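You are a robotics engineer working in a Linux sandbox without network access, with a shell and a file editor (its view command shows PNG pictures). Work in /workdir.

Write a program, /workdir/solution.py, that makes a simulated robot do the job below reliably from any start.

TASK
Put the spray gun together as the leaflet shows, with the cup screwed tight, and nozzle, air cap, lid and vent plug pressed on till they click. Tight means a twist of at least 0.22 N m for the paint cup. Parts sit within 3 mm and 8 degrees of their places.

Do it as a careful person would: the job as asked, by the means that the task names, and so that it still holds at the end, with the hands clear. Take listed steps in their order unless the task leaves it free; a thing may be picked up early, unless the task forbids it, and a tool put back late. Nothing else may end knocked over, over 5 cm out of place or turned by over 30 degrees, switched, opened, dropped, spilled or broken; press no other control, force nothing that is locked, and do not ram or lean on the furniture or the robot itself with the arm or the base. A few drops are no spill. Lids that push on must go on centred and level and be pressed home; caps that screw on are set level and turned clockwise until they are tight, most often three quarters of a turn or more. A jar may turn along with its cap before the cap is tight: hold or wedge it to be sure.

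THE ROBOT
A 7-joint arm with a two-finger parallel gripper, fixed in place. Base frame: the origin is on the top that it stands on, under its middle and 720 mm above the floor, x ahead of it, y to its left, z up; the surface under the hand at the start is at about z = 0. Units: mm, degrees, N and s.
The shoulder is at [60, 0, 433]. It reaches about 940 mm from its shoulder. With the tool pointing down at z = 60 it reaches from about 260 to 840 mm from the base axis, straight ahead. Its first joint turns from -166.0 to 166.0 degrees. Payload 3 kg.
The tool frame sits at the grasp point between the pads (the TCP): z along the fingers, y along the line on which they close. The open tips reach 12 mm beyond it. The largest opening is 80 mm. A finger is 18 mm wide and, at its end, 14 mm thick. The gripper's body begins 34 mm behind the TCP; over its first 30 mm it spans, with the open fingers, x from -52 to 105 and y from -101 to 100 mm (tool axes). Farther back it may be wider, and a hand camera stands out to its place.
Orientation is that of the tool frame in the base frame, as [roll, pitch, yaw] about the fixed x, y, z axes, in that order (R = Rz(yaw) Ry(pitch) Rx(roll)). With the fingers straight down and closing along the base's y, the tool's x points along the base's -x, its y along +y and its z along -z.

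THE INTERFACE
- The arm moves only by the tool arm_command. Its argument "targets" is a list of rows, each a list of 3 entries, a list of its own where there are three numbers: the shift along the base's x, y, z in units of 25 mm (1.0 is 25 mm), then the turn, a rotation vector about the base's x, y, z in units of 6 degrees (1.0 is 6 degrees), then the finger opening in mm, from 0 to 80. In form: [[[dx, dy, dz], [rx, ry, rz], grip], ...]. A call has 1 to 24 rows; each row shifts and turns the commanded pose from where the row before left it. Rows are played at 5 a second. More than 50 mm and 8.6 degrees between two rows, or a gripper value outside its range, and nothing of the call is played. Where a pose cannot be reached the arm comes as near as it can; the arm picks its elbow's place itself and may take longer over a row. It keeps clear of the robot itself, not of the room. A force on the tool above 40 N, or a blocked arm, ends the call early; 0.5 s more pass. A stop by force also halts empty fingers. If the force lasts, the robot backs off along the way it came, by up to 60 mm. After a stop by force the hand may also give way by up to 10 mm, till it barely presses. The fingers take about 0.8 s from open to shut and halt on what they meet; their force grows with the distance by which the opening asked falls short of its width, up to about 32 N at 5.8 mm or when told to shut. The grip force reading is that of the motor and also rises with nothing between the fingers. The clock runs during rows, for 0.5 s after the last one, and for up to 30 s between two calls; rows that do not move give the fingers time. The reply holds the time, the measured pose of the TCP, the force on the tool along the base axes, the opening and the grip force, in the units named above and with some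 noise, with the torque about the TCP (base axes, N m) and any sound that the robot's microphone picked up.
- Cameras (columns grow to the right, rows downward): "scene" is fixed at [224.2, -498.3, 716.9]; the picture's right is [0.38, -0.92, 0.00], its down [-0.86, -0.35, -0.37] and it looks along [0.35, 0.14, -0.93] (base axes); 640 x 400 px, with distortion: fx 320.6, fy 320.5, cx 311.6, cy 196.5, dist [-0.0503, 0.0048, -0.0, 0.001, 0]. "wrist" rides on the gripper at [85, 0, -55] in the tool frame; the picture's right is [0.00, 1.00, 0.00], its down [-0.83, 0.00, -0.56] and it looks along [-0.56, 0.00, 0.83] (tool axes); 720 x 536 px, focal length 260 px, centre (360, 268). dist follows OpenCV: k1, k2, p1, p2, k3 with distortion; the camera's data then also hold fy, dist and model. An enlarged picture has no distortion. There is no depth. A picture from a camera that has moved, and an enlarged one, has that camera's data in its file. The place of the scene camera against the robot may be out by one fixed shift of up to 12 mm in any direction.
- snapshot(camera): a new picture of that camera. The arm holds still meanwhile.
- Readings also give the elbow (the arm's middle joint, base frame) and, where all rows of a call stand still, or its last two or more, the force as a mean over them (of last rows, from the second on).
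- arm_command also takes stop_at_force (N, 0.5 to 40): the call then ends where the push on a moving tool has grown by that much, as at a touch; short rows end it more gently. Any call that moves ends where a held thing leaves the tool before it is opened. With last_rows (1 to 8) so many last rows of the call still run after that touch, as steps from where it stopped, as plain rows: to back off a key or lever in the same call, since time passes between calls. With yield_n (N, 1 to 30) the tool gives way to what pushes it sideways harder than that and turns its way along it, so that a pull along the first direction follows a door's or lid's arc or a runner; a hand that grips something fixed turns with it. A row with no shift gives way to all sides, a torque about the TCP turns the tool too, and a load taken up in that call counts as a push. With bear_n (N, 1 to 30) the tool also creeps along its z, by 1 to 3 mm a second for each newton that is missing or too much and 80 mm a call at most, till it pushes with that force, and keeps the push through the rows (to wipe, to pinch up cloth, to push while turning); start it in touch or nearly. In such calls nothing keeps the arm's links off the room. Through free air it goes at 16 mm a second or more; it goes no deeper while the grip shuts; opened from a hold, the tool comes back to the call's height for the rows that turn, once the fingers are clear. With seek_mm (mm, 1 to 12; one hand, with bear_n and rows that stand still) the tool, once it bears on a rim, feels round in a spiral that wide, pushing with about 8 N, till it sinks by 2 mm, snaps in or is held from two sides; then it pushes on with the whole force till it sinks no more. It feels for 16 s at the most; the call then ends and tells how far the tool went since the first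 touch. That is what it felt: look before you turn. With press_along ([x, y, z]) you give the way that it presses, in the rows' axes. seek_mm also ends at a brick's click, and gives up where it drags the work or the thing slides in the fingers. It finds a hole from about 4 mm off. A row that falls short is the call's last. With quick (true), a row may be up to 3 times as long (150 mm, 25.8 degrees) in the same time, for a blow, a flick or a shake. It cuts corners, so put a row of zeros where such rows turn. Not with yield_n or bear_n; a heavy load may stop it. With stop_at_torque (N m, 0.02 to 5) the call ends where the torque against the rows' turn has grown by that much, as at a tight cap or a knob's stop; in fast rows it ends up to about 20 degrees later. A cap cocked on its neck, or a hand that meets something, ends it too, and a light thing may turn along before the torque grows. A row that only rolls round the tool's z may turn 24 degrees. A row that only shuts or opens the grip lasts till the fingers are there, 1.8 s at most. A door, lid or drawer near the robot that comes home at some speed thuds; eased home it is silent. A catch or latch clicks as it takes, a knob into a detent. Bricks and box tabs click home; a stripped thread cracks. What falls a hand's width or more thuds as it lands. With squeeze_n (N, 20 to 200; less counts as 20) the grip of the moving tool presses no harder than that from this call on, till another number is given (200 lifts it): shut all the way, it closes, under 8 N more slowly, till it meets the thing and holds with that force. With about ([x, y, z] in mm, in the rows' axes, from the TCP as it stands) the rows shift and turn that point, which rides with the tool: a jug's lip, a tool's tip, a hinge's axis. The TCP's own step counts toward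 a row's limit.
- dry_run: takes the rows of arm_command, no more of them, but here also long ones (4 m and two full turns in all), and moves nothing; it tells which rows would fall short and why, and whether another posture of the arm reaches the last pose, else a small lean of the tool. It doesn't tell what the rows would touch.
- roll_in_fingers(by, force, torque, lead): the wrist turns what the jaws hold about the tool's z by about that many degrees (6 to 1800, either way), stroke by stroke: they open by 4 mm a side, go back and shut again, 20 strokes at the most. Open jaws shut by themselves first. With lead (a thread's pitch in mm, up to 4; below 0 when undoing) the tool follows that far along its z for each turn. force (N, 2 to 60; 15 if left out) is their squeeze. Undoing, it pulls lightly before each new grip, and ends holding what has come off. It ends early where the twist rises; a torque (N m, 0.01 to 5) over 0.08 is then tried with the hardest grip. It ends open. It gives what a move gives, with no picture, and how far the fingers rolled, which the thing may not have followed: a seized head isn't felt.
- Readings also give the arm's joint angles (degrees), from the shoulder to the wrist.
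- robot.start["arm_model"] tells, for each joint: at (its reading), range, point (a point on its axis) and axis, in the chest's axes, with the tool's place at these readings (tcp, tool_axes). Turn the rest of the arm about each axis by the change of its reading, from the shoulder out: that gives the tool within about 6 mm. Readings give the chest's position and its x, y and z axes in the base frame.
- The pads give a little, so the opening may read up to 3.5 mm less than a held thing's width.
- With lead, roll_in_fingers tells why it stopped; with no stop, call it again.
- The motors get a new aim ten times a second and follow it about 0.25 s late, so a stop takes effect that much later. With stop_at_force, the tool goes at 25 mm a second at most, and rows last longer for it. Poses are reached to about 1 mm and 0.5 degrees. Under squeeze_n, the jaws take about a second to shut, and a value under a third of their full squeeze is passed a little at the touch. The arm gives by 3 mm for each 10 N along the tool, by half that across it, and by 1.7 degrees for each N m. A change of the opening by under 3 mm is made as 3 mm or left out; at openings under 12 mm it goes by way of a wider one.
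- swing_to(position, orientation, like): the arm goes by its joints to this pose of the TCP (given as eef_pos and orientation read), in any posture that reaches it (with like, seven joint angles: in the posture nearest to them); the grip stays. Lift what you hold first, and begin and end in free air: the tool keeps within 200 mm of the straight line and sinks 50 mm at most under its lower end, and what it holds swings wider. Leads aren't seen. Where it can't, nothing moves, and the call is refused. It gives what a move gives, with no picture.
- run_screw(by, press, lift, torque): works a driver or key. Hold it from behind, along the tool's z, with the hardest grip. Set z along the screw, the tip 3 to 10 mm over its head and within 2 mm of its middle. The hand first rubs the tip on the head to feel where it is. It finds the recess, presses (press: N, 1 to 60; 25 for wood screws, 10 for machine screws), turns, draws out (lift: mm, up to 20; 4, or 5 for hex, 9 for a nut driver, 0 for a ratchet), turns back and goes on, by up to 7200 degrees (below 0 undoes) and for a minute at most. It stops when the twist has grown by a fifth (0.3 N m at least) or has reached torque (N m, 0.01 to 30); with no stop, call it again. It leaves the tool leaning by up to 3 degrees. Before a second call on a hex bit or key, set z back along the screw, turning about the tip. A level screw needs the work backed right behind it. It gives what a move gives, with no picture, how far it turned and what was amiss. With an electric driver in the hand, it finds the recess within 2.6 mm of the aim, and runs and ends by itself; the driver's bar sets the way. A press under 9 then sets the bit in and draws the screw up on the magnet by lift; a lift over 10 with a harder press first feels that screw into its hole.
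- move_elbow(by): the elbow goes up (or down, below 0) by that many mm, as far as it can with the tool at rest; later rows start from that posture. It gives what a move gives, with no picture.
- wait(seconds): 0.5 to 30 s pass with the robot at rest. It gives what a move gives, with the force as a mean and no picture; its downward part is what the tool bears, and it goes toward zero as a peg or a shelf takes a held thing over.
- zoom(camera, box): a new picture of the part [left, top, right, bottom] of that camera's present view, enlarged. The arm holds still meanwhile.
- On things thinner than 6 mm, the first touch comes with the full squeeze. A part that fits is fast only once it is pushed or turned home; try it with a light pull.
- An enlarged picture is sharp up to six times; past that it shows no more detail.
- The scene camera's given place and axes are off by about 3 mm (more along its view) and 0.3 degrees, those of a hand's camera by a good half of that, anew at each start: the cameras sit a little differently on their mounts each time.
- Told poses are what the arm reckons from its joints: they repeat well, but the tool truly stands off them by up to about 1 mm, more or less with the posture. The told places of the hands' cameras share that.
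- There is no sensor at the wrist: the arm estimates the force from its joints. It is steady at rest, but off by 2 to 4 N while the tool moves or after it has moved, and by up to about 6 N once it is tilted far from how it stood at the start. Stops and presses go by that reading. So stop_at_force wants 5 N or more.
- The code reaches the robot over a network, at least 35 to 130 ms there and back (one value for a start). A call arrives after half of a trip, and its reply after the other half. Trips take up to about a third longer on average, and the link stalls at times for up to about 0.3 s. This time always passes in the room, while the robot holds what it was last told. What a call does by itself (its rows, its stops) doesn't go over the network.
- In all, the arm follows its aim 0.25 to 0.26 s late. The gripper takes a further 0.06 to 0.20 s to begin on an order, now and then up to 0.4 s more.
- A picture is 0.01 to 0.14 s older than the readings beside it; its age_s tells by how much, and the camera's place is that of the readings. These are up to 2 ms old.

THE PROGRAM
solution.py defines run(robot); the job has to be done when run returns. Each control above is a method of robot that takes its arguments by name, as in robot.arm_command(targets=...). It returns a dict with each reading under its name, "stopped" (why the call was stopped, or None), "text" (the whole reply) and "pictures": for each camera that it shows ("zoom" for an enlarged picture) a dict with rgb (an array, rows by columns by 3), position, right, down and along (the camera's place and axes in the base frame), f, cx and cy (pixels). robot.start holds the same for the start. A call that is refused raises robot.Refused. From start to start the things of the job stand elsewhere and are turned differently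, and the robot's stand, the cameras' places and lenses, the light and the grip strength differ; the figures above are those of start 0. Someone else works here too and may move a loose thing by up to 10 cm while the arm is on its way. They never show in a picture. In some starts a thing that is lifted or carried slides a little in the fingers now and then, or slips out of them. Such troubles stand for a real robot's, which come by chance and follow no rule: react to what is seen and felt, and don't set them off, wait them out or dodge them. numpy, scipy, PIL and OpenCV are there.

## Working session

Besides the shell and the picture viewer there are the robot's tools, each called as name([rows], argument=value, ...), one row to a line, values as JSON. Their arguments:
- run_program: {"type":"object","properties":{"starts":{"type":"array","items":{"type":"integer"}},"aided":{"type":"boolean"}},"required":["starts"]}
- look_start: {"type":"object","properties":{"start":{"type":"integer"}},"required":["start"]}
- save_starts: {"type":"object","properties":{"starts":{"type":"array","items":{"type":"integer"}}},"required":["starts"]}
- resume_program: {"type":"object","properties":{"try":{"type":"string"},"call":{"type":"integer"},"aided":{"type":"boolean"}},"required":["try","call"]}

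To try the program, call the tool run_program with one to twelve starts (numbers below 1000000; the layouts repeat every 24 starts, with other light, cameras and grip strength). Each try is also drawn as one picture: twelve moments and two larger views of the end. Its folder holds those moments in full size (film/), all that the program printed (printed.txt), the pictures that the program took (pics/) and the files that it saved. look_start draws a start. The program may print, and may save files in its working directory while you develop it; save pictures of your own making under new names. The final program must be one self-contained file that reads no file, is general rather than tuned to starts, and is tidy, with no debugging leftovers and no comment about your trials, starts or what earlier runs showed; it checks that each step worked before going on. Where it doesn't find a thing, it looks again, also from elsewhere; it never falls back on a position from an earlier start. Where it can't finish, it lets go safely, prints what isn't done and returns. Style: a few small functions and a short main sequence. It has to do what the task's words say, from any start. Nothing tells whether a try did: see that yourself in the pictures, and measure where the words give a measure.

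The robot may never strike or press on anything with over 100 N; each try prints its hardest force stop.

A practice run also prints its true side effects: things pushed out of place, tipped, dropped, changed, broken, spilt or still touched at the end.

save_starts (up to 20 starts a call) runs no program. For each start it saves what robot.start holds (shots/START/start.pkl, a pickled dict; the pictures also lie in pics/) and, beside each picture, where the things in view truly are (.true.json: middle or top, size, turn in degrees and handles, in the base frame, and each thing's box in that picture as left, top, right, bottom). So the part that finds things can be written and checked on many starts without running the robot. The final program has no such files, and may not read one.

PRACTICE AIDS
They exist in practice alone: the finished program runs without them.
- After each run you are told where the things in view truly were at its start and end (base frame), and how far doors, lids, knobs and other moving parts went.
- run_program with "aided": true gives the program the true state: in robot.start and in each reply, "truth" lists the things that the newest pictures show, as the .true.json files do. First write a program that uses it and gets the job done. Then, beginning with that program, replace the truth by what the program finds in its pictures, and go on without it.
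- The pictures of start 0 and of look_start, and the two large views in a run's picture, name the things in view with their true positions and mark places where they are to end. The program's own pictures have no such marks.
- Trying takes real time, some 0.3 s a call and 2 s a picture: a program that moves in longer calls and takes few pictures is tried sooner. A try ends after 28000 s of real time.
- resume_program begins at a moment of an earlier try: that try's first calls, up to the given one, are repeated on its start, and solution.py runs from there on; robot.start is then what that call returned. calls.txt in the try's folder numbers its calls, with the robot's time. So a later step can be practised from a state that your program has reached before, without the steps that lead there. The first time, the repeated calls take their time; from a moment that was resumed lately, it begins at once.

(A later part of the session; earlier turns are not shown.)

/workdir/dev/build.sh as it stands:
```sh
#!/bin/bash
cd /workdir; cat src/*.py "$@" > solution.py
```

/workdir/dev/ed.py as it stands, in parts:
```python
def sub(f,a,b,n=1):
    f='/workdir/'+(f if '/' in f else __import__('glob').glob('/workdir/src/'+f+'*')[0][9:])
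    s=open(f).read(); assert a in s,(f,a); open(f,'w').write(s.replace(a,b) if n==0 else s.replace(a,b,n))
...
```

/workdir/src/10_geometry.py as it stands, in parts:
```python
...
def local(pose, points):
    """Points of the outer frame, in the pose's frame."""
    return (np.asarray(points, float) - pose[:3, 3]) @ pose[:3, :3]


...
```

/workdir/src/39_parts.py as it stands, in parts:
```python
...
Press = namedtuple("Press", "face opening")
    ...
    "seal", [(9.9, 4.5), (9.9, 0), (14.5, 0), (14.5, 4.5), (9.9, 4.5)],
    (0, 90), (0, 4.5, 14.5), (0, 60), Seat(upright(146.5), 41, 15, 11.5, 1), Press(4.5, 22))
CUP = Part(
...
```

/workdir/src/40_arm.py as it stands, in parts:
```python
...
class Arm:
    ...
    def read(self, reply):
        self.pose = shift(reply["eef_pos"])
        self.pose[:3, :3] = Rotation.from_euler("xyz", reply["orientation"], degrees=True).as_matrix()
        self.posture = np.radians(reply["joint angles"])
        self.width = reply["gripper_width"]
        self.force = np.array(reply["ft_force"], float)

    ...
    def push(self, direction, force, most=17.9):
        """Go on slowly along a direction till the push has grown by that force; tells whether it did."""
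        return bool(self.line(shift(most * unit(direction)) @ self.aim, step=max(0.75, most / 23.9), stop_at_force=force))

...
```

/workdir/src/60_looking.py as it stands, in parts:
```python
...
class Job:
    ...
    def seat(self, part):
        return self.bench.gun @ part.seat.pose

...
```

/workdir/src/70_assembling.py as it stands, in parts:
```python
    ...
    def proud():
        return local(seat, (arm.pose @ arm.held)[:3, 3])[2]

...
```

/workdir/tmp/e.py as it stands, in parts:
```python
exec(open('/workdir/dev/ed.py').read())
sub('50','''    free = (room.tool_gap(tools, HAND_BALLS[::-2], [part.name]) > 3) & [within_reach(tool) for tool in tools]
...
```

```bash
cd /workdir; cat src/65_handling.py src/70_assembling.py src/80_main.py; cat dev/hooks.py
```

```text
# ---------------------------------------------------------------- taking parts and laying them down

def tilts_for_laying(part, pose):
    """The tilts at which to lay a part down: as it lies now, but first, if that is upside down, so that it tips over."""
    same = min(part.tilts, key=lambda tilt: abs(tilt - angle_between(pose[:3, 2], Z)))
    return [same - 90, same - 75, same - 60, same] if same > 120 else [same]


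def choose_taking(job, part):
    """Plans for taking a loose part, and the goal to lay it at first if it cannot well go straight on the gun."""
    pose = job.loose[part]
    direct = plan_taking(job.arm, part, pose, seat_goal(part, job.seat(part)))
    if direct and direct[0].cost < 8:
        return direct, None
    for tilt in tilts_for_laying(part, pose):
        goal = table_goal(job.room, job.bench, part, tilt, pose[:3, 3])
        moves = plan_taking(job.arm, part, pose, goal, loose=True)
        if moves and (not direct or moves[0].cost < direct[0].cost - 3):
            return moves, goal
    if not direct:
        raise NoWay("there is no way to take it")
    return direct, None


def hover(arm, plans):
    """Bring the open hand over a part, by the first plan that the arm can get to."""
    arm.grip(80)
    for plan in plans[:4]:
        try:
            arm.travel(hovering(plan.tool), plan.posture)
            return plan
        except NoWay as trouble:
            problem = trouble
    raise problem


def carried_along(part, before, after):
    """The shift and turn on the table that take a part from one pose to the other."""
    start, end = part.middle(before), part.middle(after)
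    lying = abs(before[2, 2]) < 0.97
    turn = np.degrees(np.arctan2(np.cross(before[:3, 2], after[:3, 2])[2], before[:2, 2] @ after[:2, 2])) if lying else 0.0
    return shift([end[0], end[1], start[2]]) @ spin(Z, turn) @ shift(-start)


def shut_on(job, part, held):
    """Shut the fingers on a part, which then has that pose in the tool's frame."""
    arm = job.arm
    arm.grip(0)
    arm.rest()
    arm.part, arm.held, arm.offers = part, held, 0
    job.forget(part)


def close_on(job, part, plan):
    """Go down on a part from above it, shut the fingers and lift it."""
    arm, tool = job.arm, plan.tool
    arm.grip(plan.opening)
    arm.move(backed(tool, 24), stop_at_force=12)
    arm.move(backed(tool, 5), step=5, stop_at_force=8)
    arm.settle(backed(tool, 5))
    arm.line(backed(arm.aim, -5), step=1.7, stop_at_force=7)
    if norm(arm.pose[:3, 3] - tool[:3, 3]) > 3:
        raise Trouble("the fingers met something")
    shut_on(job, part, shift([1, 0, 1] * local(arm.pose, tool[:3, 3])) @ plan.held)
    arm.move(shift(LIFT * Z) @ tool, step=5)
    arm.move(hovering(tool), step=15)


def take(job, part):
    """Take a loose part; gives the goal at which to lay it down first, if any."""
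    plans, goal = choose_taking(job, part)
    for _ in range(4):
        pose = job.loose[part]
        plan = hover(job.arm, plans)
        look_before_taking(job, part)
        seen = job.loose[part]
        change = carried_along(part, pose, seen)
        tool = change @ plan.tool
        expected = change @ pose
        fingers, body = least_gaps(job.room, np.array([[backed(tool, back) for back in (0, 8, 20)]]), part, plan.opening, part.width)
        if (norm(part.middle(seen) - part.middle(pose)) < 6 and angle_between(seen[:3, 2], pose[:3, 2]) < 8
                and (part is not CAP or norm(np.cross(seen[:3, 0], expected[:3, 0])) < 0.1) and fingers > 0.2 and body > 0.5):
            close_on(job, part, plan._replace(tool=tool))
            return goal
        plans, goal = choose_taking(job, part)
    raise Trouble("it does not hold still")


def let_go(job, known):
    """Open the fingers, note where the part is left, and take the hand away."""
    arm, part = job.arm, job.arm.part
    job.note(part, arm.pose @ arm.held, known)
    arm.part = None
    arm.grip(min(80, arm.width + 9))
    arm.move(backed(arm.pose, BACK_OFF), step=11)
    arm.grip(80)


def lay_down(job, goal=None):
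    """Lay the part in the hand gently on an open spot of the table."""
    arm, part = job.arm, job.arm.part
    goals = [goal] if goal else []
    goals += [table_goal(job.room, job.bench, part, tilt, arm.pose[:3, 3])
              for tilt in sorted(part.tilts, key=lambda tilt: abs(tilt - angle_between(part.seat.pose[:3, 2], Z)))]
    for drop in (0, 4, 10, 25):
        for goal in goals:
            options = ways_to_set(job.room, part, goal._replace(poses=shift(drop * Z) @ goal.poses), arm.held)
            if arm.choose(options, effort=1):
                tool = options[arm.carry_to_best(options)][1][2]
                arm.move(shift(6 * Z) @ tool, step=5, stop_at_force=10)
                arm.line(shift(-1.5 * Z) @ tool, step=1.5, stop_at_force=6)
                let_go(job, job.loose)
                return
    raise Trouble("there is no way to lay it down")


def can_go_on(job, part):
    """Whether the fingers hold the part across its band, in a way that lets it go on the gun."""
    arm = job.arm
    lean = np.degrees(np.arctan2(-arm.held[0, 2], -arm.held[2, 2]))
    if abs(arm.width - part.width + 0.7) > 3 or abs(arm.held[1, 2]) > 0.12 or lean > part.leans[1] + 9 or arm.offers > 1:
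        return False
    return bool(arm.choose(ways_to_set(job.room, part, seat_goal(part, job.seat(part)), arm.held, least=-2), effort=1))


def push_clear(job, part):
    """Push a part that cannot be taken where it lies to a more open spot."""
    arm, pose = job.arm, job.loose[part]
    pushes = plan_pushing(arm, part, pose)
    if not pushes:
        raise NoWay("there is no way to take it or to push it")
    arm.grip(pushes[0][1])
    options = [(cost, poses) for cost, opening, poses in pushes if opening == arm.opening]
    _, start, _, end, _ = options[arm.go_to_best(options)][1]
    arm.move(backed(start, 15), stop_at_force=10)
    arm.move(start, step=3, stop_at_force=7)
    arm.line(end, step=4, stop_at_force=8)
    job.note(part, shift((arm.pose - start)[:3, 3] * [1, 1, 0]) @ pose, job.loose)
    arm.move(backed(arm.pose, BACK_OFF), step=11)


def look_again(job, part):
    """Look closely for a loose part where it should be; tells whether it is there."""
    seen = look_closely(job, part, job.loose[part])
    job.forget(part)
    if seen:
        job.note(part, seen.pose, job.loose)
    return bool(seen)


def fetch(job, part):
    """Get a part into the fingers so that it can go on the gun."""
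    for _ in range(5):
        goal = None
        if not job.arm.part:
            survey(job, [part])
            if part not in job.loose:
                raise Trouble("it was not found")
            try:
                goal = take(job, part)
            except NoWay:
                if look_again(job, part):
                    push_clear(job, part)
                    look_again(job, part)
                continue
        if look_in_hand(job) and not goal and can_go_on(job, part):
            return
        lay_down(job, goal)
        look_again(job, part)
    raise Trouble("it could not be taken the right way")


# ---------------------------------------------------------------- putting parts on the gun

TIGHT = 0.33
PITCH = 1.5

# The tries at a socket: how far to aim aside, and how widely to feel round. Parts that click would tip while feeling.
STRAIGHT_TRIES = [(0, 0), (1.8, 0), (-1.8, 0), (0, 3)]
FEELING_TRIES = [(0, 2.5), (0, 4), (0, 6)]


def feel_in(job, part, seat, seek):
    """Push the part in the fingers into its socket, feeling round for it if need be; tells whether it will stay."""
    arm, inward = job.arm, -seat[:3, 2]

    def proud():
        return local(seat, (arm.pose @ arm.held)[:3, 3])[2]

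    arm.line(shift(inward * (part.seat.clear - part.seat.meets)) @ arm.aim, step=4, stop_at_force=7)
    arm.push(inward, 8, proud() + 4)
    if seek and proud() > part.seat.stays + 0.7 * bool(part.press):
        arm.bear(inward, 10, seek_mm=seek)
    for force in (15, 21, 27) if part.press else [0]:
        if force:
            arm.push(inward, force)
        seen = look_on_gun(job, part)
        if seen is None or norm(seen[:2, 3]) > 2.5 or angle_between(seen[:3, 2], Z) > (30 if part is SEAL else 12):
            return False
        if seen[2, 3] < part.seat.stays and proud() < part.seat.stays + 1:
            return True
        if seen[2, 3] > part.seat.meets - 1.2:
            return False
    return False


def put_on(job, part):
    """Bring the part in the fingers to its socket, put it in as far as the grip can, and let go."""
    arm, seat = job.arm, job.seat(part)
    arm.offers += 1
    options = ways_to_set(job.room, part, seat_goal(part, seat), arm.held, least=-2)
    roll = inverse(seat @ upright(part.seat.proud)) @ options[arm.carry_to_best(options)][1][2] @ arm.held

    def tool_at(distance, aside=0.0):
        return shift(aside * np.cross(seat[:3, 2], arm.pose[:3, 1])) @ seat @ upright(distance) @ roll @ inverse(arm.held)

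    for aside, seek in STRAIGHT_TRIES if part.clicks else FEELING_TRIES:
        arm.move(tool_at(part.seat.clear + 7), step=10)
        before = arm.held
        if not look_in_hand(job) or norm(difference(before, arm.held)[1]) > 14:
            raise Trouble("it has slipped in the fingers")
        seat, _ = look_at_seat(job, part)
        arm.move(tool_at(part.seat.clear + 2, aside), step=4)
        arm.settle(tool_at(part.seat.clear + 2, aside))
        if feel_in(job, part, seat, seek):
            let_go(job, job.mounted)
            return
        arm.move(shift(seat[:3, 2] * (part.seat.clear + 4 - local(seat, (arm.pose @ arm.held)[:3, 3])[2])) @ arm.pose, step=5)
    arm.move(tool_at(part.seat.clear + STAND_OFF), step=10)
    raise Trouble("it does not go into its socket")


def press_home(job, part):
    """Press a part home with the fingers: with their tips from above, with their sides along the barrel."""
    arm, seat, (face, opening) = job.arm, job.seat(part), part.press
    out = seat[:3, 2]
    if out[2] > 0.5:
        touches = [frame(carry(seat, (face + 12) * Z), -Z, heading(yaw)) for yaw in range(0, 360, 15)]
    else:
        touches = [frame(carry(seat, (face + 8.8) * Z) + 3.2 * Z, -Z, side * out) for side in (1, -1)]
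    start = local(seat, job.mounted[part][:3, 3])[2] + 7
    ways = [[shift(out * (start + 10) + 30 * Z) @ touch, shift(out * start) @ touch, touch] for touch in touches]
    fingers, body = least_gaps(job.room, np.array(ways), part, opening, opening)
    options = [(max(0, 1 - gap / 10), way) for way, gap, near in zip(ways, body, fingers) if gap > 2 and near > 0]
    above, near, touch = options[arm.go_to_best(options)][1]
    arm.grip(opening)
    arm.move(shift(out * 10) @ near, step=15)
    arm.move(near, step=5)
    arm.settle(near)
    arm.push(-out, 7, start + 3)
    for force in (24, 27, 33, 38, 33) if part.clicks else (16, 24, 32):
        clicked = "snap" in arm.heard
        arm.push(-out, force)
        short = (arm.pose[:3, 3] - touch[:3, 3]) @ out
        if short < -2.5 or (clicked if part.clicks else short < 1.0):
            break
    arm.move(shift(out * 10) @ near, step=8)
    arm.move(above)
    arm.grip(80)
    return not part.clicks or "snap" in arm.heard or abs(short) < 1.3


def screw_tight(job, part):
    """Take the cup from above and turn it clockwise till the twist says that it is tight."""
    arm, pose = job.arm, job.mounted[part]
    top = frame(carry(job.seat(part), (local(job.seat(part), pose[:3, 3])[2] + 72) * Z), -Z)
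    options = [(0.0, [shift(45 * Z) @ top @ spin(Z, start)] + [top @ spin(Z, start + turn) for turn in range(0, 121, 30)])
               for start in range(0, 360, 30)]
    arm.move(options[arm.go_to_best(options)][1][1], step=5, stop_at_force=10)
    arm.grip(0)
    arm.bear(-Z, 5)
    for _ in range(6):
        stopped = arm.call("roll_in_fingers", by=720, force=30, torque=TIGHT, lead=PITCH)["stopped"]
        arm.opening = 80.0
        if stopped:
            break
    arm.rest()
    arm.move(frame(arm.pose[:3, 3] + 55 * Z, -Z, arm.pose[:3, 0]), step=11)
    return "torque asked for" in (stopped or "")


def take_off(job, part):
    """Take a part that sits askew off the gun again, with the grasp that put it on, unless it is stuck."""
    arm, pose = job.arm, job.mounted[part]
    goal = seat_goal(part, job.seat(part))._replace(poses=np.array([pose @ spin(Z, roll) for roll in part.rolls]))
    options = [(cost, poses[::-1]) for cost, poses in ways_to_set(job.room, part, goal, arm.held, least=-1)]
    _, tool, _, away = options[arm.go_to_best(options)][1]
    arm.grip(min(80, part.width + 12))
    arm.move(tool, step=5, stop_at_force=8)
    shut_on(job, part, inverse(tool) @ pose if part is CAP else arm.held)
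    if arm.line(away, step=3, stop_at_force=25):
        let_go(job, job.mounted)


def sits_within(job, part, proud, degrees):
    """Whether a part on the gun, as it was last seen, is that near to its seat."""
    seen = inverse(job.seat(part)) @ job.mounted[part]
    rolled = part is CAP and abs(seen[1, 0]) > 0.13
    return -3.5 < seen[2, 3] < proud and angle_between(seen[:3, 2], Z) < degrees and not rolled


def make_fast(job, part):
    """Press or screw a part that is on the gun home, and see that it is."""
    fast = "snap" in job.arm.heard if part.clicks else part not in (SEAL, CUP)
    for attempt in range(3):
        if not inspect(job, part, afresh=attempt == 2):
            raise Trouble("it is not on the gun")
        if fast and (sits_within(job, part, 0.9, 3) or attempt == 2 and sits_within(job, part, 2.0, 6)):
            job.note(part, job.seat(part), job.mounted)
            return
        if attempt < 2 and (part.press or part is CUP):
            fast = press_home(job, part) if part.press else screw_tight(job, part)
    take_off(job, part)
    raise Trouble("it did not go home")


def get_clear(job):
    """After trouble, take the hand back out into free air."""
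    arm = job.arm
    if not arm.part and arm.opening == 0 and arm.width > 3:
        arm.grip(min(80, arm.width + 9))
    balls = arm.balls()
    ways = [shift(30 * direction) for direction in (-arm.pose[:3, 2], Z, job.bench.gun[:3, 0])]
    gaps = [job.room.tool_gap(np.array([arm.pose, shift(way[:3, 3] / 3) @ arm.pose, way @ arm.pose]), balls) for way in ways]
    if gaps[0][0] < 12:
        arm.line(ways[np.argmax([gap[1:].sum() for gap in gaps])] @ arm.pose, step=5, stop_at_force=15)


def assemble(job, part):
    """Put one part on and make it fast, trying again as long as there is hope."""
    job.arm.heard = ""
    for _ in range(9):
        try:
            if not job.arm.part and part not in job.loose and norm(job.arm.pose[:3, 3] - job.seat(part)[:3, 3]) < 150:
                inspect(job, part)
            if part not in job.mounted:
                fetch(job, part)
                job.arm.heard = ""
                put_on(job, part)
            make_fast(job, part)
            return
        except Trouble as trouble:
            print(f"Trouble with the {part.name}: {trouble}.")
            get_clear(job)
    raise Trouble(f"the {part.name} would not go on")


# ---------------------------------------------------------------- the job

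def learn_bench(job):
    calibrate_camera(job.arm)
    job.bench = Bench(job.room, find_gun(job.arm))
    measure_leaflet(job)
    measure_gun(job)
    survey(job, PARTS)


def leave(job):
    """Lay down what is still in the fingers, and lift the open hand clear of the work."""
    arm = job.arm
    try:
        if arm.part:
            lay_down(job)
        arm.grip(80)
        if job.bench:
            go_to_view(arm, carry(job.bench.gun, [(0, -60, 150)]), 330)
    except Trouble as trouble:
        print(f"The hand could not be parked: {trouble}.")


def run(robot):
    job, left = Job(robot), list(PARTS)
    try:
        learn_bench(job)
        while left:
            assemble(job, left[0])
            print(f"The {left.pop(0).name} is on.")
    except Trouble as trouble:
        print(f"Stopped, as {trouble}. Not done: {', '.join(part.name for part in left)}.")
    leave(job)


# ================= dev hooks (not in the final program)
import pickle,time,functools,sys
np.set_printoptions(precision=2,suppress=True,linewidth=200)
FULL={'nozzle':'fluid nozzle','air cap':'air cap','strainer':'paint strainer','seal':'cup seal','cup':'paint cup','sieve':'cup sieve','lid':'cup lid','vent plug':'vent plug'}
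_S=dict(n=0,job=None,calls=0,fits=[],depth=0,truth={},clock=0,log=None)
_print=print
def log(*a):
    if _S['log'] is None: _S['log']=open('log.txt','w')
    _print('%4d %5.0f'%(_S['calls'],_S['clock']),' '*_S['depth'],*a,file=_S['log'],flush=True)
def print(*a,**k): log('>>>',*a); _print(*a,**k) if not str(a[0]).endswith('is on.') else None
def dif(a,b): return np.concatenate(difference(a,b))
def keep(name,p,**kw):
    d={k:v for k,v in p.__dict__.items() if k!='smooth'}; d['rgb']=cv2.imencode('.png',d['rgb'])[1]; d.update(kw); pickle.dump(d,open(name+'.pkl','wb'))
def show(name,p,items):
    im=(255*(p.rgb/255.)**0.8).astype(np.uint8).copy()
    for k,(shape,pose) in enumerate(items):
        P,T=shape.edges(local(pose,p.eye)); P=carry(pose,P); ok=~p.hidden(P)
        for (x,y) in p.project(P[ok]):
            if abs(x)<5000 and abs(y)<5000: cv2.circle(im,(int(x*16),int(y*16)),20,[(255,0,255),(0,255,0),(0,255,255)][k%3],-1,cv2.LINE_AA,4)
    _S['n']+=1; n='v%03d_%s'%(_S['n'],name.replace(' ','')); cv2.imwrite(n+'.jpg',im[:,:,::-1])
    j=_S['job']; keep(n,p,items=[pose for _,pose in items],gun=j.bench.gun if j.bench else None,mounted={q.name:v for q,v in j.mounted.items()},loose={q.name:v for q,v in j.loose.items()},leaflet=j.room.things.get('leaflet') and [tuple(b) for b in j.room.things['leaflet']]); return n
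_SKIP=('stops so far','mean force',"joints allow a turn about the tool's z of",'clock','eef_pos','orientation','ft_force','wrist_torque','gripper_width','grasp_force','joint angles','elbow','chest position','chest axes','truth')
def _call(self,control,_f=Arm.call,**kw):
    try: r=_f(self,control,**kw)
    except Trouble as e:
        log('REFUSED',np.degrees(self.posture),self.pose[:3,3],{k:np.array(v) for k,v in kw.items() if k!='targets'}); raise
    finally: _S['calls']+=1
    if control=='swing_to': log('   swing',np.array(kw['like']).round(),'got',(np.degrees(self.posture)-kw['like']).round())
    _S['clock']=r.get('clock',_S['clock'])
    for t in r.get('truth',[]) or []: _S['truth'][t['name']]=t
    extra=[l[:160] for l in r.get('text','').splitlines() if l.split(':')[0] not in _SKIP and not l.startswith('stopped')] if control not in('zoom','snapshot') else []
    opts={k:v for k,v in kw.items() if k not in('targets','press_along','position','like','orientation','box','camera')}
    if control!='arm_command' and control not in('zoom','snapshot','swing_to') or extra or r.get('stopped') or 'bear_n' in kw:
        j=_S['job']; G=j.bench.gun if j and j.bench else BASE
        log('  .',control,opts,'at',local(G,self.pose[:3,3]),'F',self.force@G[:3,:3],'w',self.width,r.get('stopped') or '',extra)
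    return r
Arm.call=_call
def _pic(self,points=None,_f=Arm.picture):
    _S['pic']=p=_f(self,points); return p
Arm.picture=_pic
def _init(self,robot,_f=Job.__init__): _f(self,robot); _S['job']=self
Job.__init__=_init
def _fit(shape,guess,*a,_f=fit,**k):
    r=_f(shape,guess,*a,**k); _S['fits'].append((shape,guess,*r)); return r
fit=_fit
def coloured(*a,_f=coloured):
    _S['col']=r=_f(*a); return r
def wrap(name,after=None):
    f=globals()[name]
    def g(*a,**k):
        t=time.process_time(); n=len(_S['fits']); j=_S['job']; held=j.arm.held; loose=dict(j.loose)
        if after is None: log(name,*[x.name for x in a if isinstance(x,Part)])
        _S['depth']+=1
        try: r=f(*a,**k)
        finally: _S['depth']-=1
        if after: log(name,*after(r,a,_S['fits'][n:],dict(held=held,loose=loose)),'%.1fs'%(time.process_time()-t))
        return r
    globals()[name]=g
def _tr(part,pose):
    t=_S['truth'].get(FULL[part.name]); return ('err',part.middle(pose)-t['centre']) if t else ()
def _best(F): return max(F,key=lambda f:f[3])
def _gl(p): return local(_S['job'].bench.gun,p)
def _plans(r,a,F,o):
    pl=r[0][0]; return a[1].name,'MOVE' if r[1] else 'direct','c%.1f lean %.0f tilt %.0f open %.0f'%(pl.cost,np.degrees(np.arctan2(-pl.held[0,2],-pl.held[2,2])),angle_between(pl.tool[:3,2],-Z),pl.opening-a[1].width),'held',pl.held[:3,3],'at',_gl(a[1].middle(a[0].loose[a[1]])).round()
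for n in 'push_clear take close_on lay_down put_on screw_tight get_clear survey'.split(): wrap(n)
wrap('calibrate_camera',lambda r,a,F,o:(['%.2f'%f[3] for f in F],dif(a[0].told_mount,a[0].mount)))
wrap('find_gun',lambda r,a,F,o:(r[:3,3],sorted(['%.2f'%f[3] for f in F])[::-1][:5],show('gun',_S['pic'],[(GUN,r)])))
wrap('measure_gun',lambda r,a,F,o:(dif(*F[-1][1:3]),'%.2f'%F[-1][3]))
wrap('find_leaflet',lambda r,a,F,o:('%.2f'%r.score,_gl(r.pose[:3,3]),a[0].table_colour,show('leaflet',a[0],[])))
wrap('part_sightings',lambda r,a,F,o:(a[1].name,[('%.2f/%.2f'%(s.score,s.share),_gl(a[1].middle(s.pose)).round().tolist(),round(float(angle_between(s.pose[:3,2],Z)))) for s in r]))
wrap('identify',lambda r,a,F,o:(show('survey',a[1],[(p.shape,a[0].loose[p]) for p in a[2] if p in a[0].loose]),[p.name for p in a[2] if p not in a[0].loose]))
wrap('best_sighting',lambda r,a,F,o:(show('close'+a[1].name,a[2],[(a[1].shape,r.pose)]),))
wrap('choose_taking',_plans)
wrap('look_before_taking',lambda r,a,F,o:(dif(o['loose'][a[1]],a[0].loose[a[1]]),'%.2f %.2f'%(F[0][3],_best(F)[3]),*_tr(a[1],a[0].loose[a[1]]),show('pre'+a[1].name,_S['pic'],[(a[1].shape,a[0].loose[a[1]])])))
wrap('look_in_hand',lambda r,a,F,o:(r,dif(o['held'],a[0].arm.held),'%.2f'%F[0][3],'%.2f'%_best(F)[3] if len(F)>1 else '','w',a[0].arm.width,*_tr(a[0].arm.part,a[0].arm.pose@a[0].arm.held),show('hand'+a[0].arm.part.name,_S['pic'],[(a[0].arm.part.shape,a[0].arm.pose@a[0].arm.held)])))
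wrap('look_at_seat',lambda r,a,F,o:(_gl(F[-1][2][:3,3]),'%.2f'%F[-1][3],show('seat'+a[1].name,r[1],[(F[-1][0],F[-1][2])]) if a[0].arm.part else ''))
wrap('look_on_gun',lambda r,a,F,o:(r if r is None else r[:3,3],'%.2f'%_best(F[1:])[3],'col %.2f'%_S['col'],'HELD' if a[0].arm.part else '','tilt %.1f'%(angle_between(r[:3,2],Z) if r is not None else -1),_gl(_S['truth'][FULL[a[1].name]]['centre'])-carry(a[1].seat.pose,Z*a[1].length/2) if _S['truth'] else '',show('on'+a[1].name,_S['pic'],[(_best(F[1:])[0],_best(F[1:])[2] if r is None else F[0][2]@a[1].seat.pose@r),(F[0][0],F[0][2])])))
def _trace(self,poses,_f=Arm.trace,**k):
    if len(poses)>3 and self.part and not k and sys._getframe(1).f_code.co_name=='carry_to_best':
        e=self.room.postures_along([self.pose]+poses,self.balls(),self.posture[None])[1]; r=_f(self,poses,**k)
        log('carry',len(poses),'top %.0f'%max(p[2,3] for p in poses),np.degrees(self.posture).round(),'off',np.degrees(self.posture-e[0]).round() if len(e) else None); return r
    return _f(self,poses,**k)
Arm.trace=_trace
def _gtb(self,o,_f=Arm.go_to_best):
    if self.part: log('SWING with part')
    return _f(self,o)
Arm.go_to_best=_gtb
wrap('with_horns',lambda r,a,F,o:(None if r is None else ('by %.0f'%norm(difference(a[1],r)[1]),'level %.1f'%np.degrees(np.arcsin(r[2,0]))),))
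wrap('feel_in',lambda r,a,F,o:(r,))
wrap('press_home',lambda r,a,F,o:(r,a[0].arm.heard))
```

```bash
cd /workdir; cat dev/lg.sh; ls runs/031_start72 | head -20; awk '$1>=150 && $1<=205' runs/031_start72/log.txt | cut -c1-220; cat runs/031_start72/printed.txt
```

```text
#!/bin/bash
# lg.sh RUNGLOB [grep pattern]
for d in /workdir/runs/$1*; do echo "== $(basename $d)"; grep -v "part_sightings\|   swing \|^ *[0-9]* *[0-9]* *\(survey\|take\|close_on\|put_on\)" $d/log.txt | grep -E "${2:-.}" | sed 's/stopped in row [0-9]*: //; s/; the commanded pose is now the measured one//; s/it sank and bears again, or is held from two sides/SANK/; s/the tool went since the first touch/went/; s/arm_command //; s/the force on the tool changed by as much.*tool got/FSTOP/; s/(the readings are from after the stop)//; s/  */ /g; s/\[ /[/g' | cut -c1-${3:-220}; done
calls.txt
film
film.png
log.txt
pics
printed.txt
solution.py
v001_gun.jpg
v001_gun.pkl
v002_leaflet.jpg
v002_leaflet.pkl
v003_survey.jpg
v003_survey.pkl
v004_survey.jpg
v004_survey.pkl
v005_closenozzle.jpg
v005_closenozzle.pkl
v006_prenozzle.jpg
v006_prenozzle.pkl
v007_handnozzle.jpg
 150   186     look_at_seat [-0.49 -0.12  0.87] 0.82 v027_seatstrainer 0.3s
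 150   186    look_on_gun [ 0.01  0.05 -0.14] 0.85 col 0.64 HELD tilt 0.4 [ 0.13 -1.86  0.05] v028_onstrainer 0.9s
 150   186   feel_in True 0.9s
 155   192   look_at_seat [-0.54 -0.12  0.78] 0.78  0.3s
 155   192  look_on_gun [0.1  0.09 0.07] 0.80 col 0.80  tilt 0.6 [ 0.13 -0.86  0.05] v029_onstrainer 0.5s
 155   192  >>> The strainer is on.
 155   192  survey
 155   192  take seal
 155   192   choose_taking seal direct c4.1 lean -0 tilt 0 open 12 held [ 0.   0.  12.6] at [-307.  -36.   20.] 2.1s
 156   192      swing [-22.  64.   2.  70.  -3.  46.  31.] got [ 0. -0. -0.  0.  0. -0. -0.]
 158   198     part_sightings seal [('0.80/0.82', [-307.0, -36.0, 20.0], 1), ('0.79/0.82', [-307.0, -36.0, 20.0], 1)] 0.2s
 158   198    best_sighting v030_closeseal 0.3s
 158   198   look_before_taking [-0.06 -0.1   0.   -0.2  -0.2   0.01] 0.82 0.82 err [ 0.71 -1.52 -0.75] v031_preseal 2.0s
 158   198   close_on seal
 172   214  look_in_hand True [-0.13 -0.51 -0.21 -0.06 -1.5  -0.  ] 0.65 0.66 w 27.8 err [ 0.35 -0.76  0.15] v032_handseal 1.0s
 172   214  put_on seal
 173   219   carry 19 top 236 [-37.  10.  -0. 138.   0.  33.   8.] off [ 2. -0. -2. -0.  1.  0. -0.]
 176   221   look_in_hand True [-0.25 -0.1  -0.02  0.04 -0.01  0.  ] 0.66 0.67 w 27.8 err [ 1.43 -1.61 -0.14] v033_handseal 0.9s
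 178   223   look_at_seat [-0.51 -0.09  1.26] 0.79 v034_seatseal 0.5s
 182   231      . arm_command {'stop_at_force': 8} at [ -1.67  -0.06 164.7 ] F [-2.2  1.  -1.6] w 27.8 stopped in row 19: the force on the tool changed by as much as was asked; the commanded pose now lies on the row's li
 183   236      . arm_command {'stop_at_force': 15} at [ -1.77   0.44 158.5 ] F [-4.8   2.41 -0.8 ] w 27.8 stopped in row 19: the force on the tool changed by as much as was asked; the commanded pose now lies on the row'
 185   236     look_at_seat [-0.46 -0.3   0.82] 0.74 v035_seatseal 0.4s
 185   236    look_on_gun [-0.24 -0.27  0.35] 0.73 col 0.71 HELD tilt 1.8 [ 0.13 -0.86  0.25] v036_onseal 1.0s
 185   236   feel_in True 1.0s
 190   242   look_at_seat [-0.48 -0.11  1.15] 0.78  0.3s
 190   242  look_on_gun [-0.06 -0.08 -0.44] 0.76 col 0.67  tilt 0.2 [ 0.13 -0.86  0.25] v037_onseal 0.6s
 191   242      swing [-36.  14.  -1. 139.   1.  27.   7.] got [-1.  0.  1. -0.  0. -0. -0.]
 194   248     . arm_command {} at [  0.93  -0.56 172.5 ] F [-3.4  0.1 -2.9] w 21.5 stopped in row 3: the force on the tool passed its limit at 40 N (the readings are from after the stop); the commanded pose is now the m
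 194   248  >>> Trouble with the seal: a move was stopped: stopped in row 3: the force on the tool passed its limit at 40 N (the readings are from after the stop); the commanded pose is now the measured one.
 194   248  get_clear
 197   250     swing [-34.  23. -13. 112. -21.  40.  24.] got [ 1.  0. -1. -0.  1.  0. -1.]
 198   252     swing [-36.  43.  -2.  85.  -1.  93.  83.] got [ 2.  0. -2.  0.  1.  0. -0.]
 200   255   look_at_seat [0.24 0.72 0.26] 0.75  0.3s
 200   255  look_on_gun [-0.01 -0.05 -0.44] 0.71 col 0.67  tilt 2.1 [ 0.13 -0.86  0.25] v038_onseal 0.6s
 202   257   look_at_seat [0.26 0.73 0.28] 0.75  0.3s
 202   257  look_on_gun [-0.01 -0.05 -0.43] 0.71 col 0.68  tilt 2.0 [ 0.13 -0.86  0.25] v039_onseal 0.6s
 203   257      swing [-27.  34.  12. 104.  12.  43.  87.] got [-0. -0.  0.  0. -1. -0.  1.]
 204   260      swing [-39.  14.   1. 139.  -1.  27.  83.] got [-0.  0. -0. -0.  1.  0. -1.]
Trouble with the seal: a move was stopped: stopped in row 3: the force on the tool passed its limit at 40 N (the readings are from after the stop); the commanded pose is now the measured one.
```

```bash
cd /workdir; awk '$1>=290 && $1<=345' runs/031_start80/log.txt | cut -c1-220; cat runs/031_start80/printed.txt; for s in 72 73 74 75 76 77 78 79 80 81 82 83; do echo == $s; grep -h '>>> Trouble\|>>> Stopped\|>>> A view\|>>> The hand' runs/031_start$s/log.txt | cut -c1-200; tail -1 runs/031_start$s/log.txt | cut -c1-60; done
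```

```text
 290   478   look_at_seat [ 1.17  0.6  -0.99] 0.77  0.4s
 290   478  look_on_gun [-0.01  0.12 -0.05] 0.75 col 0.31  tilt 0.5 [0.89 1.01 0.05] v049_oncup 0.7s
 290   478  >>> The cup is on.
 290   478  survey
 290   478  take sieve
 290   478   choose_taking sieve direct c1.1 lean 0 tilt 0 open 12 held [ 0.    0.   33.66] at [  49. -114.   16.] 2.7s
 291   478      swing [ 62.  29.  -2. 122. -15.  24.   9.] got [-1.  0.  1. -0. -1.  0.  1.]
 292   484      swing [ 68.  34.   3. 132.  -5.  14. -25.] got [-1.  0.  1.  0. -1. -0.  1.]
 294   486     part_sightings sieve [('0.87/0.87', [46.0, -114.0, 16.0], 0)] 0.6s
 294   486    best_sighting v050_closesieve 0.7s
 294   486   look_before_taking [-1.85 -1.8  -0.03 -0.31 -0.16 -0.  ] 0.87 0.87 err [-0.91 -1.26 -0.08] v051_presieve 2.6s
 294   486   close_on sieve
 308   503  look_in_hand True [-1.28  0.87  1.33 -0.01 -0.36  0.  ] 0.72 0.72 w 8.1 err [-1.04 -0.05 -1.38] v052_handsieve 0.8s
 308   503  put_on sieve
 309   508   carry 14 top 303 [ 68.   7.  16. 130.  -3.  43. -18.] off [-2. -0.  2. -0. -0.  0.  0.]
 312   510   look_in_hand True [ 0.2   0.07 -0.07 -0.09  0.01  0.  ] 0.74 0.74 w 8.1 err [-1.02 -0.45 -1.22] v053_handsieve 1.0s
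 314   512   look_at_seat [-0.27  0.3   0.38] 0.75 v054_seatsieve 0.6s
 323   524     look_at_seat [-0.17  0.3   0.57] 0.80 v055_seatsieve 0.6s
 323   524    look_on_gun [-0.09  0.04 -0.82] 0.75 col 0.78 HELD tilt 0.4 [0.89 1.01 0.1 ] v056_onsieve 1.6s
 323   524   feel_in True 1.6s
 324   526     . arm_command {} at [ -0.17  -0.48 246.9 ] F [ 0.64 -0.63  5.8 ] w 16.9 stopped in row 1: the force on the tool passed its limit at 40 N (the readings are from after the stop); the commanded pose is now th
 328   530   look_at_seat [-0.2   0.39  0.59] 0.78  0.5s
 328   530  look_on_gun [-0.13  0.06 -0.65] 0.82 col 0.84  tilt 0.2 [0.89 1.01 0.1 ] v057_onsieve 0.9s
 328   530  >>> The sieve is on.
 328   530  survey
 328   530  take lid
 328   530   choose_taking lid direct c1.9 lean 0 tilt 1 open 12 held [ 0.    0.   12.83] at [ 150. -146.   18.] 1.4s
 329   530      swing [78. 32.  8. 92. 17. 48. 12.] got [-1.  0.  2. -0. -1.  0.  1.]
 330   534      swing [ 65.  44.  -1. 114.   2.  21.   3.] got [-0. -0.  0.  0. -0. -0. -0.]
 332   537     part_sightings lid [('0.82/0.84', [148.0, -145.0, 18.0], 0)] 0.4s
 332   537    best_sighting v058_closelid 0.4s
 332   537   look_before_taking [-1.55 -0.9  -0.04 -0.43  0.31  0.01] 0.84 0.84 err [-1.2  -0.88  0.02] v059_prelid 2.4s
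 332   537   close_on lid
== 72
 194   248  >>> Trouble with the seal: a move was stopped: stopped in row 3: the force on the tool passed its limit at 40 N (the readings are from after the stop); the commanded pose is now the measur
 446   687     swing [ -36.  -31.   11.  161.  -16.   30. -1
== 73
 439   699  >>> Trouble with the vent plug: the fingers met something.
 501   786     swing [  25.  -38.   13.  163.  -20.   46. -1
== 74
 455   696     swing [ -2.   9.  18. 110.   4.  84.  15.] go
== 75
 418   681     swing [  26.  -30.   13.  160.  -16.   31. -1
== 76
 436   730     swing [ -24.  -22.   12.  155.   -7.   23. -1
== 77
 394   673     swing [ -9.   3.   0. 118. -15.  78. -33.] go
== 78
 425   673     swing [ 42.  12.   1. 107. -18.  79. -41.] go
== 79
 484   765     swing [ 84.  15.   0. 104. -23.  73. -57.] go
== 80
 428   676     swing [ 94.  12.  -6. 106. -12.  83. -29.] go
== 81
 401   617  >>> Trouble with the vent plug: it is not in the fingers.
 482   733     swing [  66.  -10.    8.  144.  -11.   23. -1
== 82
 356   614  >>> Trouble with the vent plug: out of reach.
 359   625  >>> Trouble with the vent plug: out of reach.
 362   635  >>> Trouble with the vent plug: out of reach.
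 365   645  >>> Trouble with the vent plug: out of reach.
 368   655  >>> Trouble with the vent plug: out of reach.
 371   665  >>> Trouble with the vent plug: out of reach.
 374   676  >>> Trouble with the vent plug: out of reach.
 377   686  >>> Trouble with the vent plug: out of reach.
 380   696  >>> Trouble with the vent plug: out of reach.
 380   696  >>> Stopped, as the vent plug would not go on. Not done: vent plug.
 382   699     swing [-34.   8.  -4. 111.   9.  83.  19.] go
== 83
 464   745     swing [ 33. -35.  12. 160. -22.  49. -93.] go
```

```bash
cd /workdir; dev/lg.sh 031_start73 . 230 | awk '$1>=420' | head -60
```

```text
== 031_start73
 420 669 . {'stop_at_force': 24} at [-0.32 0.24 273.7 ] F [-0.21 -0.21 1.2 ] w 2.9 FSTOP ['heard: snap']
 421 672 . {'stop_at_force': 27} at [-0.46 0.38 273.7 ] F [-1.06 -0.64 1.4 ] w 2.9 FSTOP []
 424 676 press_home True heard: snap 0.3s
 427 678 look_at_seat [-0.27 0.26 -0.45] 0.77 0.6s
 427 678 look_on_gun [-0.02 -0.02 0.31] 0.88 col 0.78 tilt 0.1 [0.88 0.03 -0.05] v071_onlid 1.0s
 427 678 >>> The lid is on.
 427 678 choose_taking vent plug direct c7.2 lean 75 tilt 15 open 5 held [14.59 0. 11.25] at [-168. 51. 8.] 2.1s
 431 688 best_sighting v072_closeventplug 0.3s
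 431 688 look_before_taking [0.99 0.18 0.01 -0.12 -0.33 -1.58] 0.83 0.84 err [-0.15 0.09 -0.06] v073_preventplug 1.9s
 439 699 . {'stop_at_force': 7} at [-171.84 60.29 18.4 ] F [-2.12 1.55 1.4 ] w 20.9 FSTOP []
 439 699 >>> Trouble with the vent plug: the fingers met something.
 439 699 get_clear
 440 701 choose_taking vent plug direct c6.9 lean 75 tilt 14 open 5 held [21. 0. 12.97] at [-168. 51. 8.] 1.0s
 444 705 best_sighting v074_closeventplug 0.3s
 444 705 look_before_taking [0.27 0.06 0. -0.06 -0.16 -0.1 ] 0.82 0.84 err [0.11 0.13 -0.03] v075_preventplug 1.6s
 458 720 look_in_hand True [0.16 0.2 0.26 -0.04 -0.57 0.14] 0.85 0.85 w 14.5 err [0.25 -0.16 -0. ] v076_handventplug 0.7s
 460 729 carry 26 top 323 [-20. -4. 8. 156. 86. 75. -151.] off [2. -0. -2. -0. -1. 0. 0.]
 463 731 look_in_hand True [0.01 -1.06 0.28 -0.09 -0.23 0.32] 0.83 0.83 w 14.5 err [0.63 -0.18 0.11] v077_handventplug 0.7s
 465 733 look_at_seat [-0.18 -0.03 0.13] 0.83 v078_seatventplug 0.8s
 472 741 . {'stop_at_force': 8} at [6.18 2.79 283.6 ] F [-0.85 -0.42 0.8 ] w 14.5 FSTOP []
 473 743 . {'stop_at_force': 15} at [6.11 2.72 281.5 ] F [-1.27 -0.57 1.5 ] w 14.5 FSTOP []
 475 744 look_at_seat [0.01 0.06 -0.03] 0.77 v079_seatventplug 0.9s
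 475 744 look_on_gun [-0.01 0.04 4.14] 0.91 col 0.76 HELD tilt 0.3 [0.17 -0.68 5. ] v080_onventplug 1.5s
 475 744 feel_in True 1.5s
 482 754 look_at_seat [-0.39 0.18 -0.34] 0.79 0.7s
 482 754 look_on_gun [-0.39 -0.22 5.57] 0.77 col 0.80 tilt 9.4 [-1.95 -1.39 5. ] v081_onventplug 1.0s
 491 767 . {'stop_at_force': 7} at [-0.25 0.17 291.8 ] F [-1.2 1.34 1.6 ] w 2.4 FSTOP []
 492 770 . {'stop_at_force': 24} at [-0.75 0.66 290.7 ] F [-0.14 1.56 4.3 ] w 2.6 FSTOP []
 493 776 . {'stop_at_force': 27} at [0.81 1.37 286.3 ] F [2.12 1.7 3.3 ] w 2.9 FSTOP ['heard: snap']
 494 780 . {'stop_at_force': 33} at [0.6 0.45 285.4 ] F [-0.36 3.46 3.1 ] w 2.6 FSTOP []
 497 784 press_home True heard: snap 0.4s
 500 786 look_at_seat [-0.32 0.21 -0.36] 0.77 0.7s
 500 786 look_on_gun [0.1 0.04 -0.2 ] 0.91 col 0.96 tilt 1.7 [0.17 -0.68 0. ] v082_onventplug 0.9s
 500 786 >>> The vent plug is on.
```

```bash
cd /workdir; dev/lg.sh 031_start77 . 250 | awk '$1>=360' | head -40; dev/lg.sh 031_start77 'horns' 200; cat dev/fin.py; python3 dev/fin.py 031
```

```text
== 031_start77
 360 624 look_at_seat [-0.08 -0.31 0.11] 0.80 v070_seatventplug 0.9s
 367 632 . {'stop_at_force': 8} at [5.75 1.54 278.1 ] F [-0.28 -0. 1.5 ] w 14.5 FSTOP []
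 368 635 . {'stop_at_force': 15} at [5.75 1.39 274. ] F [-1.56 0.7 3.3 ] w 14.5 FSTOP []
 370 636 look_at_seat [-0.06 -0.48 0.15] 0.77 v071_seatventplug 0.8s
 370 636 look_on_gun [0.02 0.05 4.16] 0.83 col 0.80 HELD tilt 0.0 [-0.19 -0.6 5. ] v072_onventplug 1.2s
 370 636 feel_in True 1.2s
 376 644 look_at_seat [-0.04 0.2 -0. ] 0.75 0.8s
 376 644 look_on_gun [-0.19 -0.16 5.31] 0.87 col 0.94 tilt 11.3 [-2.3 -1.32 5. ] v073_onventplug 1.4s
 385 658 . {'stop_at_force': 7} at [0.59 -0.39 291.8 ] F [0.78 -0.63 1.6 ] w 2.8 FSTOP []
 386 664 . {'stop_at_force': 24} at [3.99 -0.24 285.5 ] F [4.82 -2.39 21.6 ] w 2.8 ['heard: snap']
 387 666 . {'stop_at_force': 27} at [4.2 -0.17 285.7 ] F [0.78 0.21 3.1 ] w 2.8 the force on the tool passed its limit at 40 N []
 390 670 press_home True heard: snap 0.4s
 393 673 look_at_seat [-0.07 0.09 0.05] 0.71 0.8s
 393 673 look_on_gun [-0.04 0.12 -0.06] 0.89 col 0.96 tilt 1.5 [-0.19 -0.6 0. ] v074_onventplug 1.0s
 393 673 >>> The vent plug is on.
== 031_start77
 77 110 with_horns ('by 2', 'level 2.0') 0.2s
 91 127 with_horns ('by 1', 'level 0.9') 0.2s
 95 134 with_horns ('by 1', 'level -1.0') 0.2s
 107 150 with_horns ('by 1', 'level 1.0') 0.2s
 112 156 with_horns ('by 3', 'level 3.0') 0.2s
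import sys,glob,re
for pat in sys.argv[1:]:
  for d in sorted(glob.glob('/workdir/runs/'+pat+'*')):
    try: L=open(d+'/log.txt').read().splitlines()
    except: continue
    out=[]; last=None; pressed=False
    for l in L:
        if 'look_on_gun' in l: last=l
        if 'press_home' in l: pressed=True
        m=re.search(r'>>> The (.*) is on',l)
        if m:
            v=re.search(r'\[\s*(\S+)\s+(\S+)\s+(\S+)\s*\].*tilt (\S+)',last)
            out.append('%s%s %.1f/%.1f'%(m.group(1)[-4:],'*' if pressed else '',float(v.group(3)),float(v.group(4)))); pressed=False
    print(d.split('/')[-1][:12].ljust(12),' | '.join(out))
031_start72  zzle* 0.1/1.0 |  cap -0.6/0.2 | iner 0.1/0.6 | seal* -0.8/0.1 | cup 0.0/0.7 | ieve -0.8/0.4 | lid* 0.3/0.1 | plug* 0.2/1.2
031_start73  zzle* 0.2/0.4 |  cap* -0.0/0.1 | iner 0.5/0.1 | seal* -0.6/0.1 | cup 0.0/0.2 | ieve -0.2/0.2 | lid* 0.3/0.1 | plug* -0.2/1.7
031_start74  zzle* 0.2/0.6 |  cap -0.3/0.5 | iner -0.2/0.5 | seal* -1.2/0.9 | cup -0.2/0.6 | ieve -1.2/0.1 | lid* -0.1/0.1 | plug* 0.3/1.5
031_start75  zzle* 0.2/0.8 |  cap -0.2/0.5 | iner 0.5/0.9 | seal* -1.2/0.9 | cup -0.1/0.5 | ieve 0.2/0.1 | lid* -0.1/0.0 | plug* -0.1/1.0
031_start76  zzle* 0.3/0.3 |  cap* -0.1/0.4 | iner 0.6/0.6 | seal* -1.1/0.5 | cup -0.2/0.8 | ieve -0.3/0.1 | lid* -0.0/0.2 | plug* -0.3/1.7
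031_start77  zzle* 0.0/0.6 |  cap -0.1/0.4 | iner 0.5/1.0 | seal* -0.1/0.9 | cup -0.2/0.7 | ieve 0.5/0.2 | lid 0.1/0.1 | plug* -0.1/1.5
031_start78  zzle* 0.6/1.0 |  cap 0.4/0.4 | iner 0.7/0.2 | seal* 0.6/0.9 | cup -0.8/1.2 | ieve -0.4/0.1 | lid 0.7/0.1 | plug* 0.7/1.2
031_start79  zzle* 0.1/0.9 |  cap* 0.0/0.4 | iner 0.3/1.1 | seal* -0.1/0.7 | cup -0.2/0.5 | ieve -0.9/0.3 | lid* 0.2/0.1 | plug* 0.4/1.0
031_start80  zzle* 0.1/0.6 |  cap -0.2/0.3 | iner -0.1/0.7 | seal* -0.8/0.4 | cup -0.1/0.5 | ieve -0.7/0.2 | lid -0.4/0.1 | plug* -0.2/1.2
031_start81  zzle* 0.2/0.3 |  cap* -0.1/0.5 | iner 0.4/1.0 | seal* -0.3/0.3 | cup -0.4/0.6 | ieve 0.5/0.1 | lid -0.2/0.2 | plug* -0.5/1.6
031_start82  zzle* 0.3/0.7 |  cap -0.4/0.6 | iner 0.4/1.2 | seal* -0.9/0.4 | cup -3.5/0.8 | ieve -0.3/0.3 | lid 0.1/0.3
031_start83  zzle* -0.0/0.4 |  cap* -0.2/0.7 | iner 0.1/0.2 | seal* 0.2/1.3 | cup -0.3/0.8 | ieve -1.1/0.1 | lid -0.2/0.1 | plug* -0.1/1.1
```

```bash
cd /workdir; ls runs/031_start77/film runs/031_start77/*aircap*.jpg; cat dev/sh.py; python3 dev/sh.py 031_start77 'v0*onaircap.jpg,v074*.jpg' 2 600
```

```text
runs/031_start77/v014_closeaircap.jpg
runs/031_start77/v015_preaircap.jpg
runs/031_start77/v016_handaircap.jpg
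runs/031_start77/v017_handaircap.jpg
runs/031_start77/v018_seataircap.jpg
runs/031_start77/v019_seataircap.jpg
runs/031_start77/v020_onaircap.jpg
runs/031_start77/v021_onaircap.jpg

runs/031_start77/film:
00_0s.png
01_32s.png
02_60s.png
03_90s.png
04_116s.png
05_146s.png
06_184s.png
07_248s.png
08_317s.png
09_457s.png
10_566s.png
11_677s.png
import sys,glob,cv2,numpy as np
d,pat,cols,w=sys.argv[1],sys.argv[2],int(sys.argv[3]),int(sys.argv[4])
fs=sorted(sum((glob.glob(f'/workdir/runs/{d}*/{p}') for p in pat.split(',')),[])); h=int(w*536/720); L=[]
for f in fs:
    if not f.endswith(('jpg','png')): continue
    c=cv2.resize(cv2.imread(f),(w,h),interpolation=cv2.INTER_AREA); t=f.split('/')[3].split('start')[1]+' '+f.split('/')[-1][:-4]
    cv2.putText(c,t,(3,13),0,0.45,(0,0,0),3); cv2.putText(c,t,(3,13),0,0.45,(0,255,255),1); L.append(c)
print(len(L))
while len(L)%cols: L.append(L[0]*0)
cv2.imwrite('/workdir/tmp/a.png',np.vstack([np.hstack(L[i:i+cols]) for i in range(0,len(L),cols)]))
3
```

View /workdir/tmp/a.png

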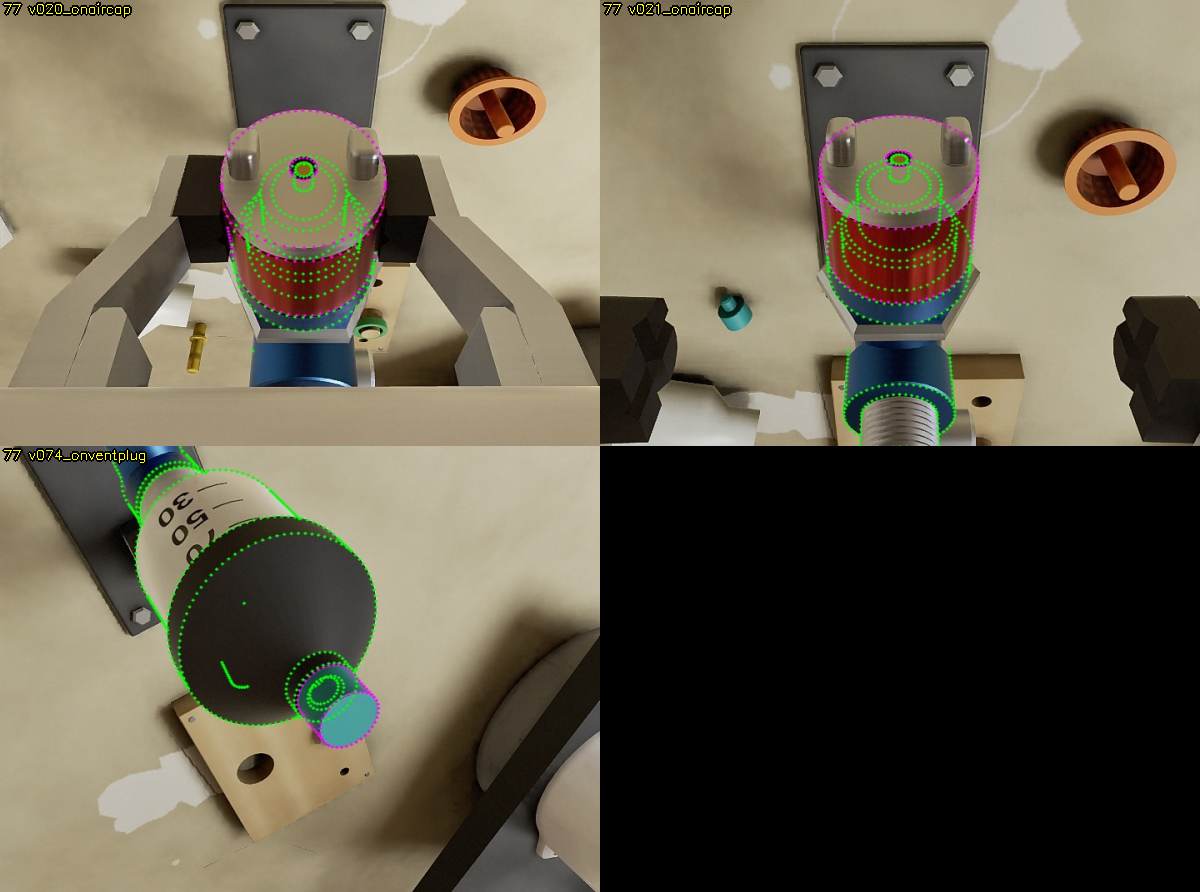

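```bash
cd /workdir; cat dev/ed.py; python3 - <<'E'
exec(open('/workdir/dev/ed.py').read())
sub('70',"arm.push(inward, 8, proud() + 4)","arm.push(inward, 8, proud() + 1.5)")
sub('70',"start = local(seat, job.mounted[part][:3, 3])[2] + 7","start = max(local(seat, job.mounted[part][:3, 3])[2] + 7, part.seat.meets)")
sub('70',"return -3.5 < seen[2, 3] < proud","return -5 < seen[2, 3] < proud")
sub('39',"Press(4.5, 22)","Press(4.5, 23)")
E
dev/build.sh dev/hooks.py; python3 -c "import solution"
```

```text
def sub(f,a,b,n=1):
    f='/workdir/'+(f if '/' in f else __import__('glob').glob('/workdir/src/'+f+'*')[0][9:])
    s=open(f).read(); assert a in s,(f,a); open(f,'w').write(s.replace(a,b) if n==0 else s.replace(a,b,n))
def between(f,a,b,new):
    f='/workdir/'+(f if '/' in f else __import__('glob').glob('/workdir/src/'+f+'*')[0][9:])
    s=open(f).read(); i=s.index(a); j=s.index(b,i+1) if b else len(s); open(f,'w').write(s[:i]+new+s[j:])
```

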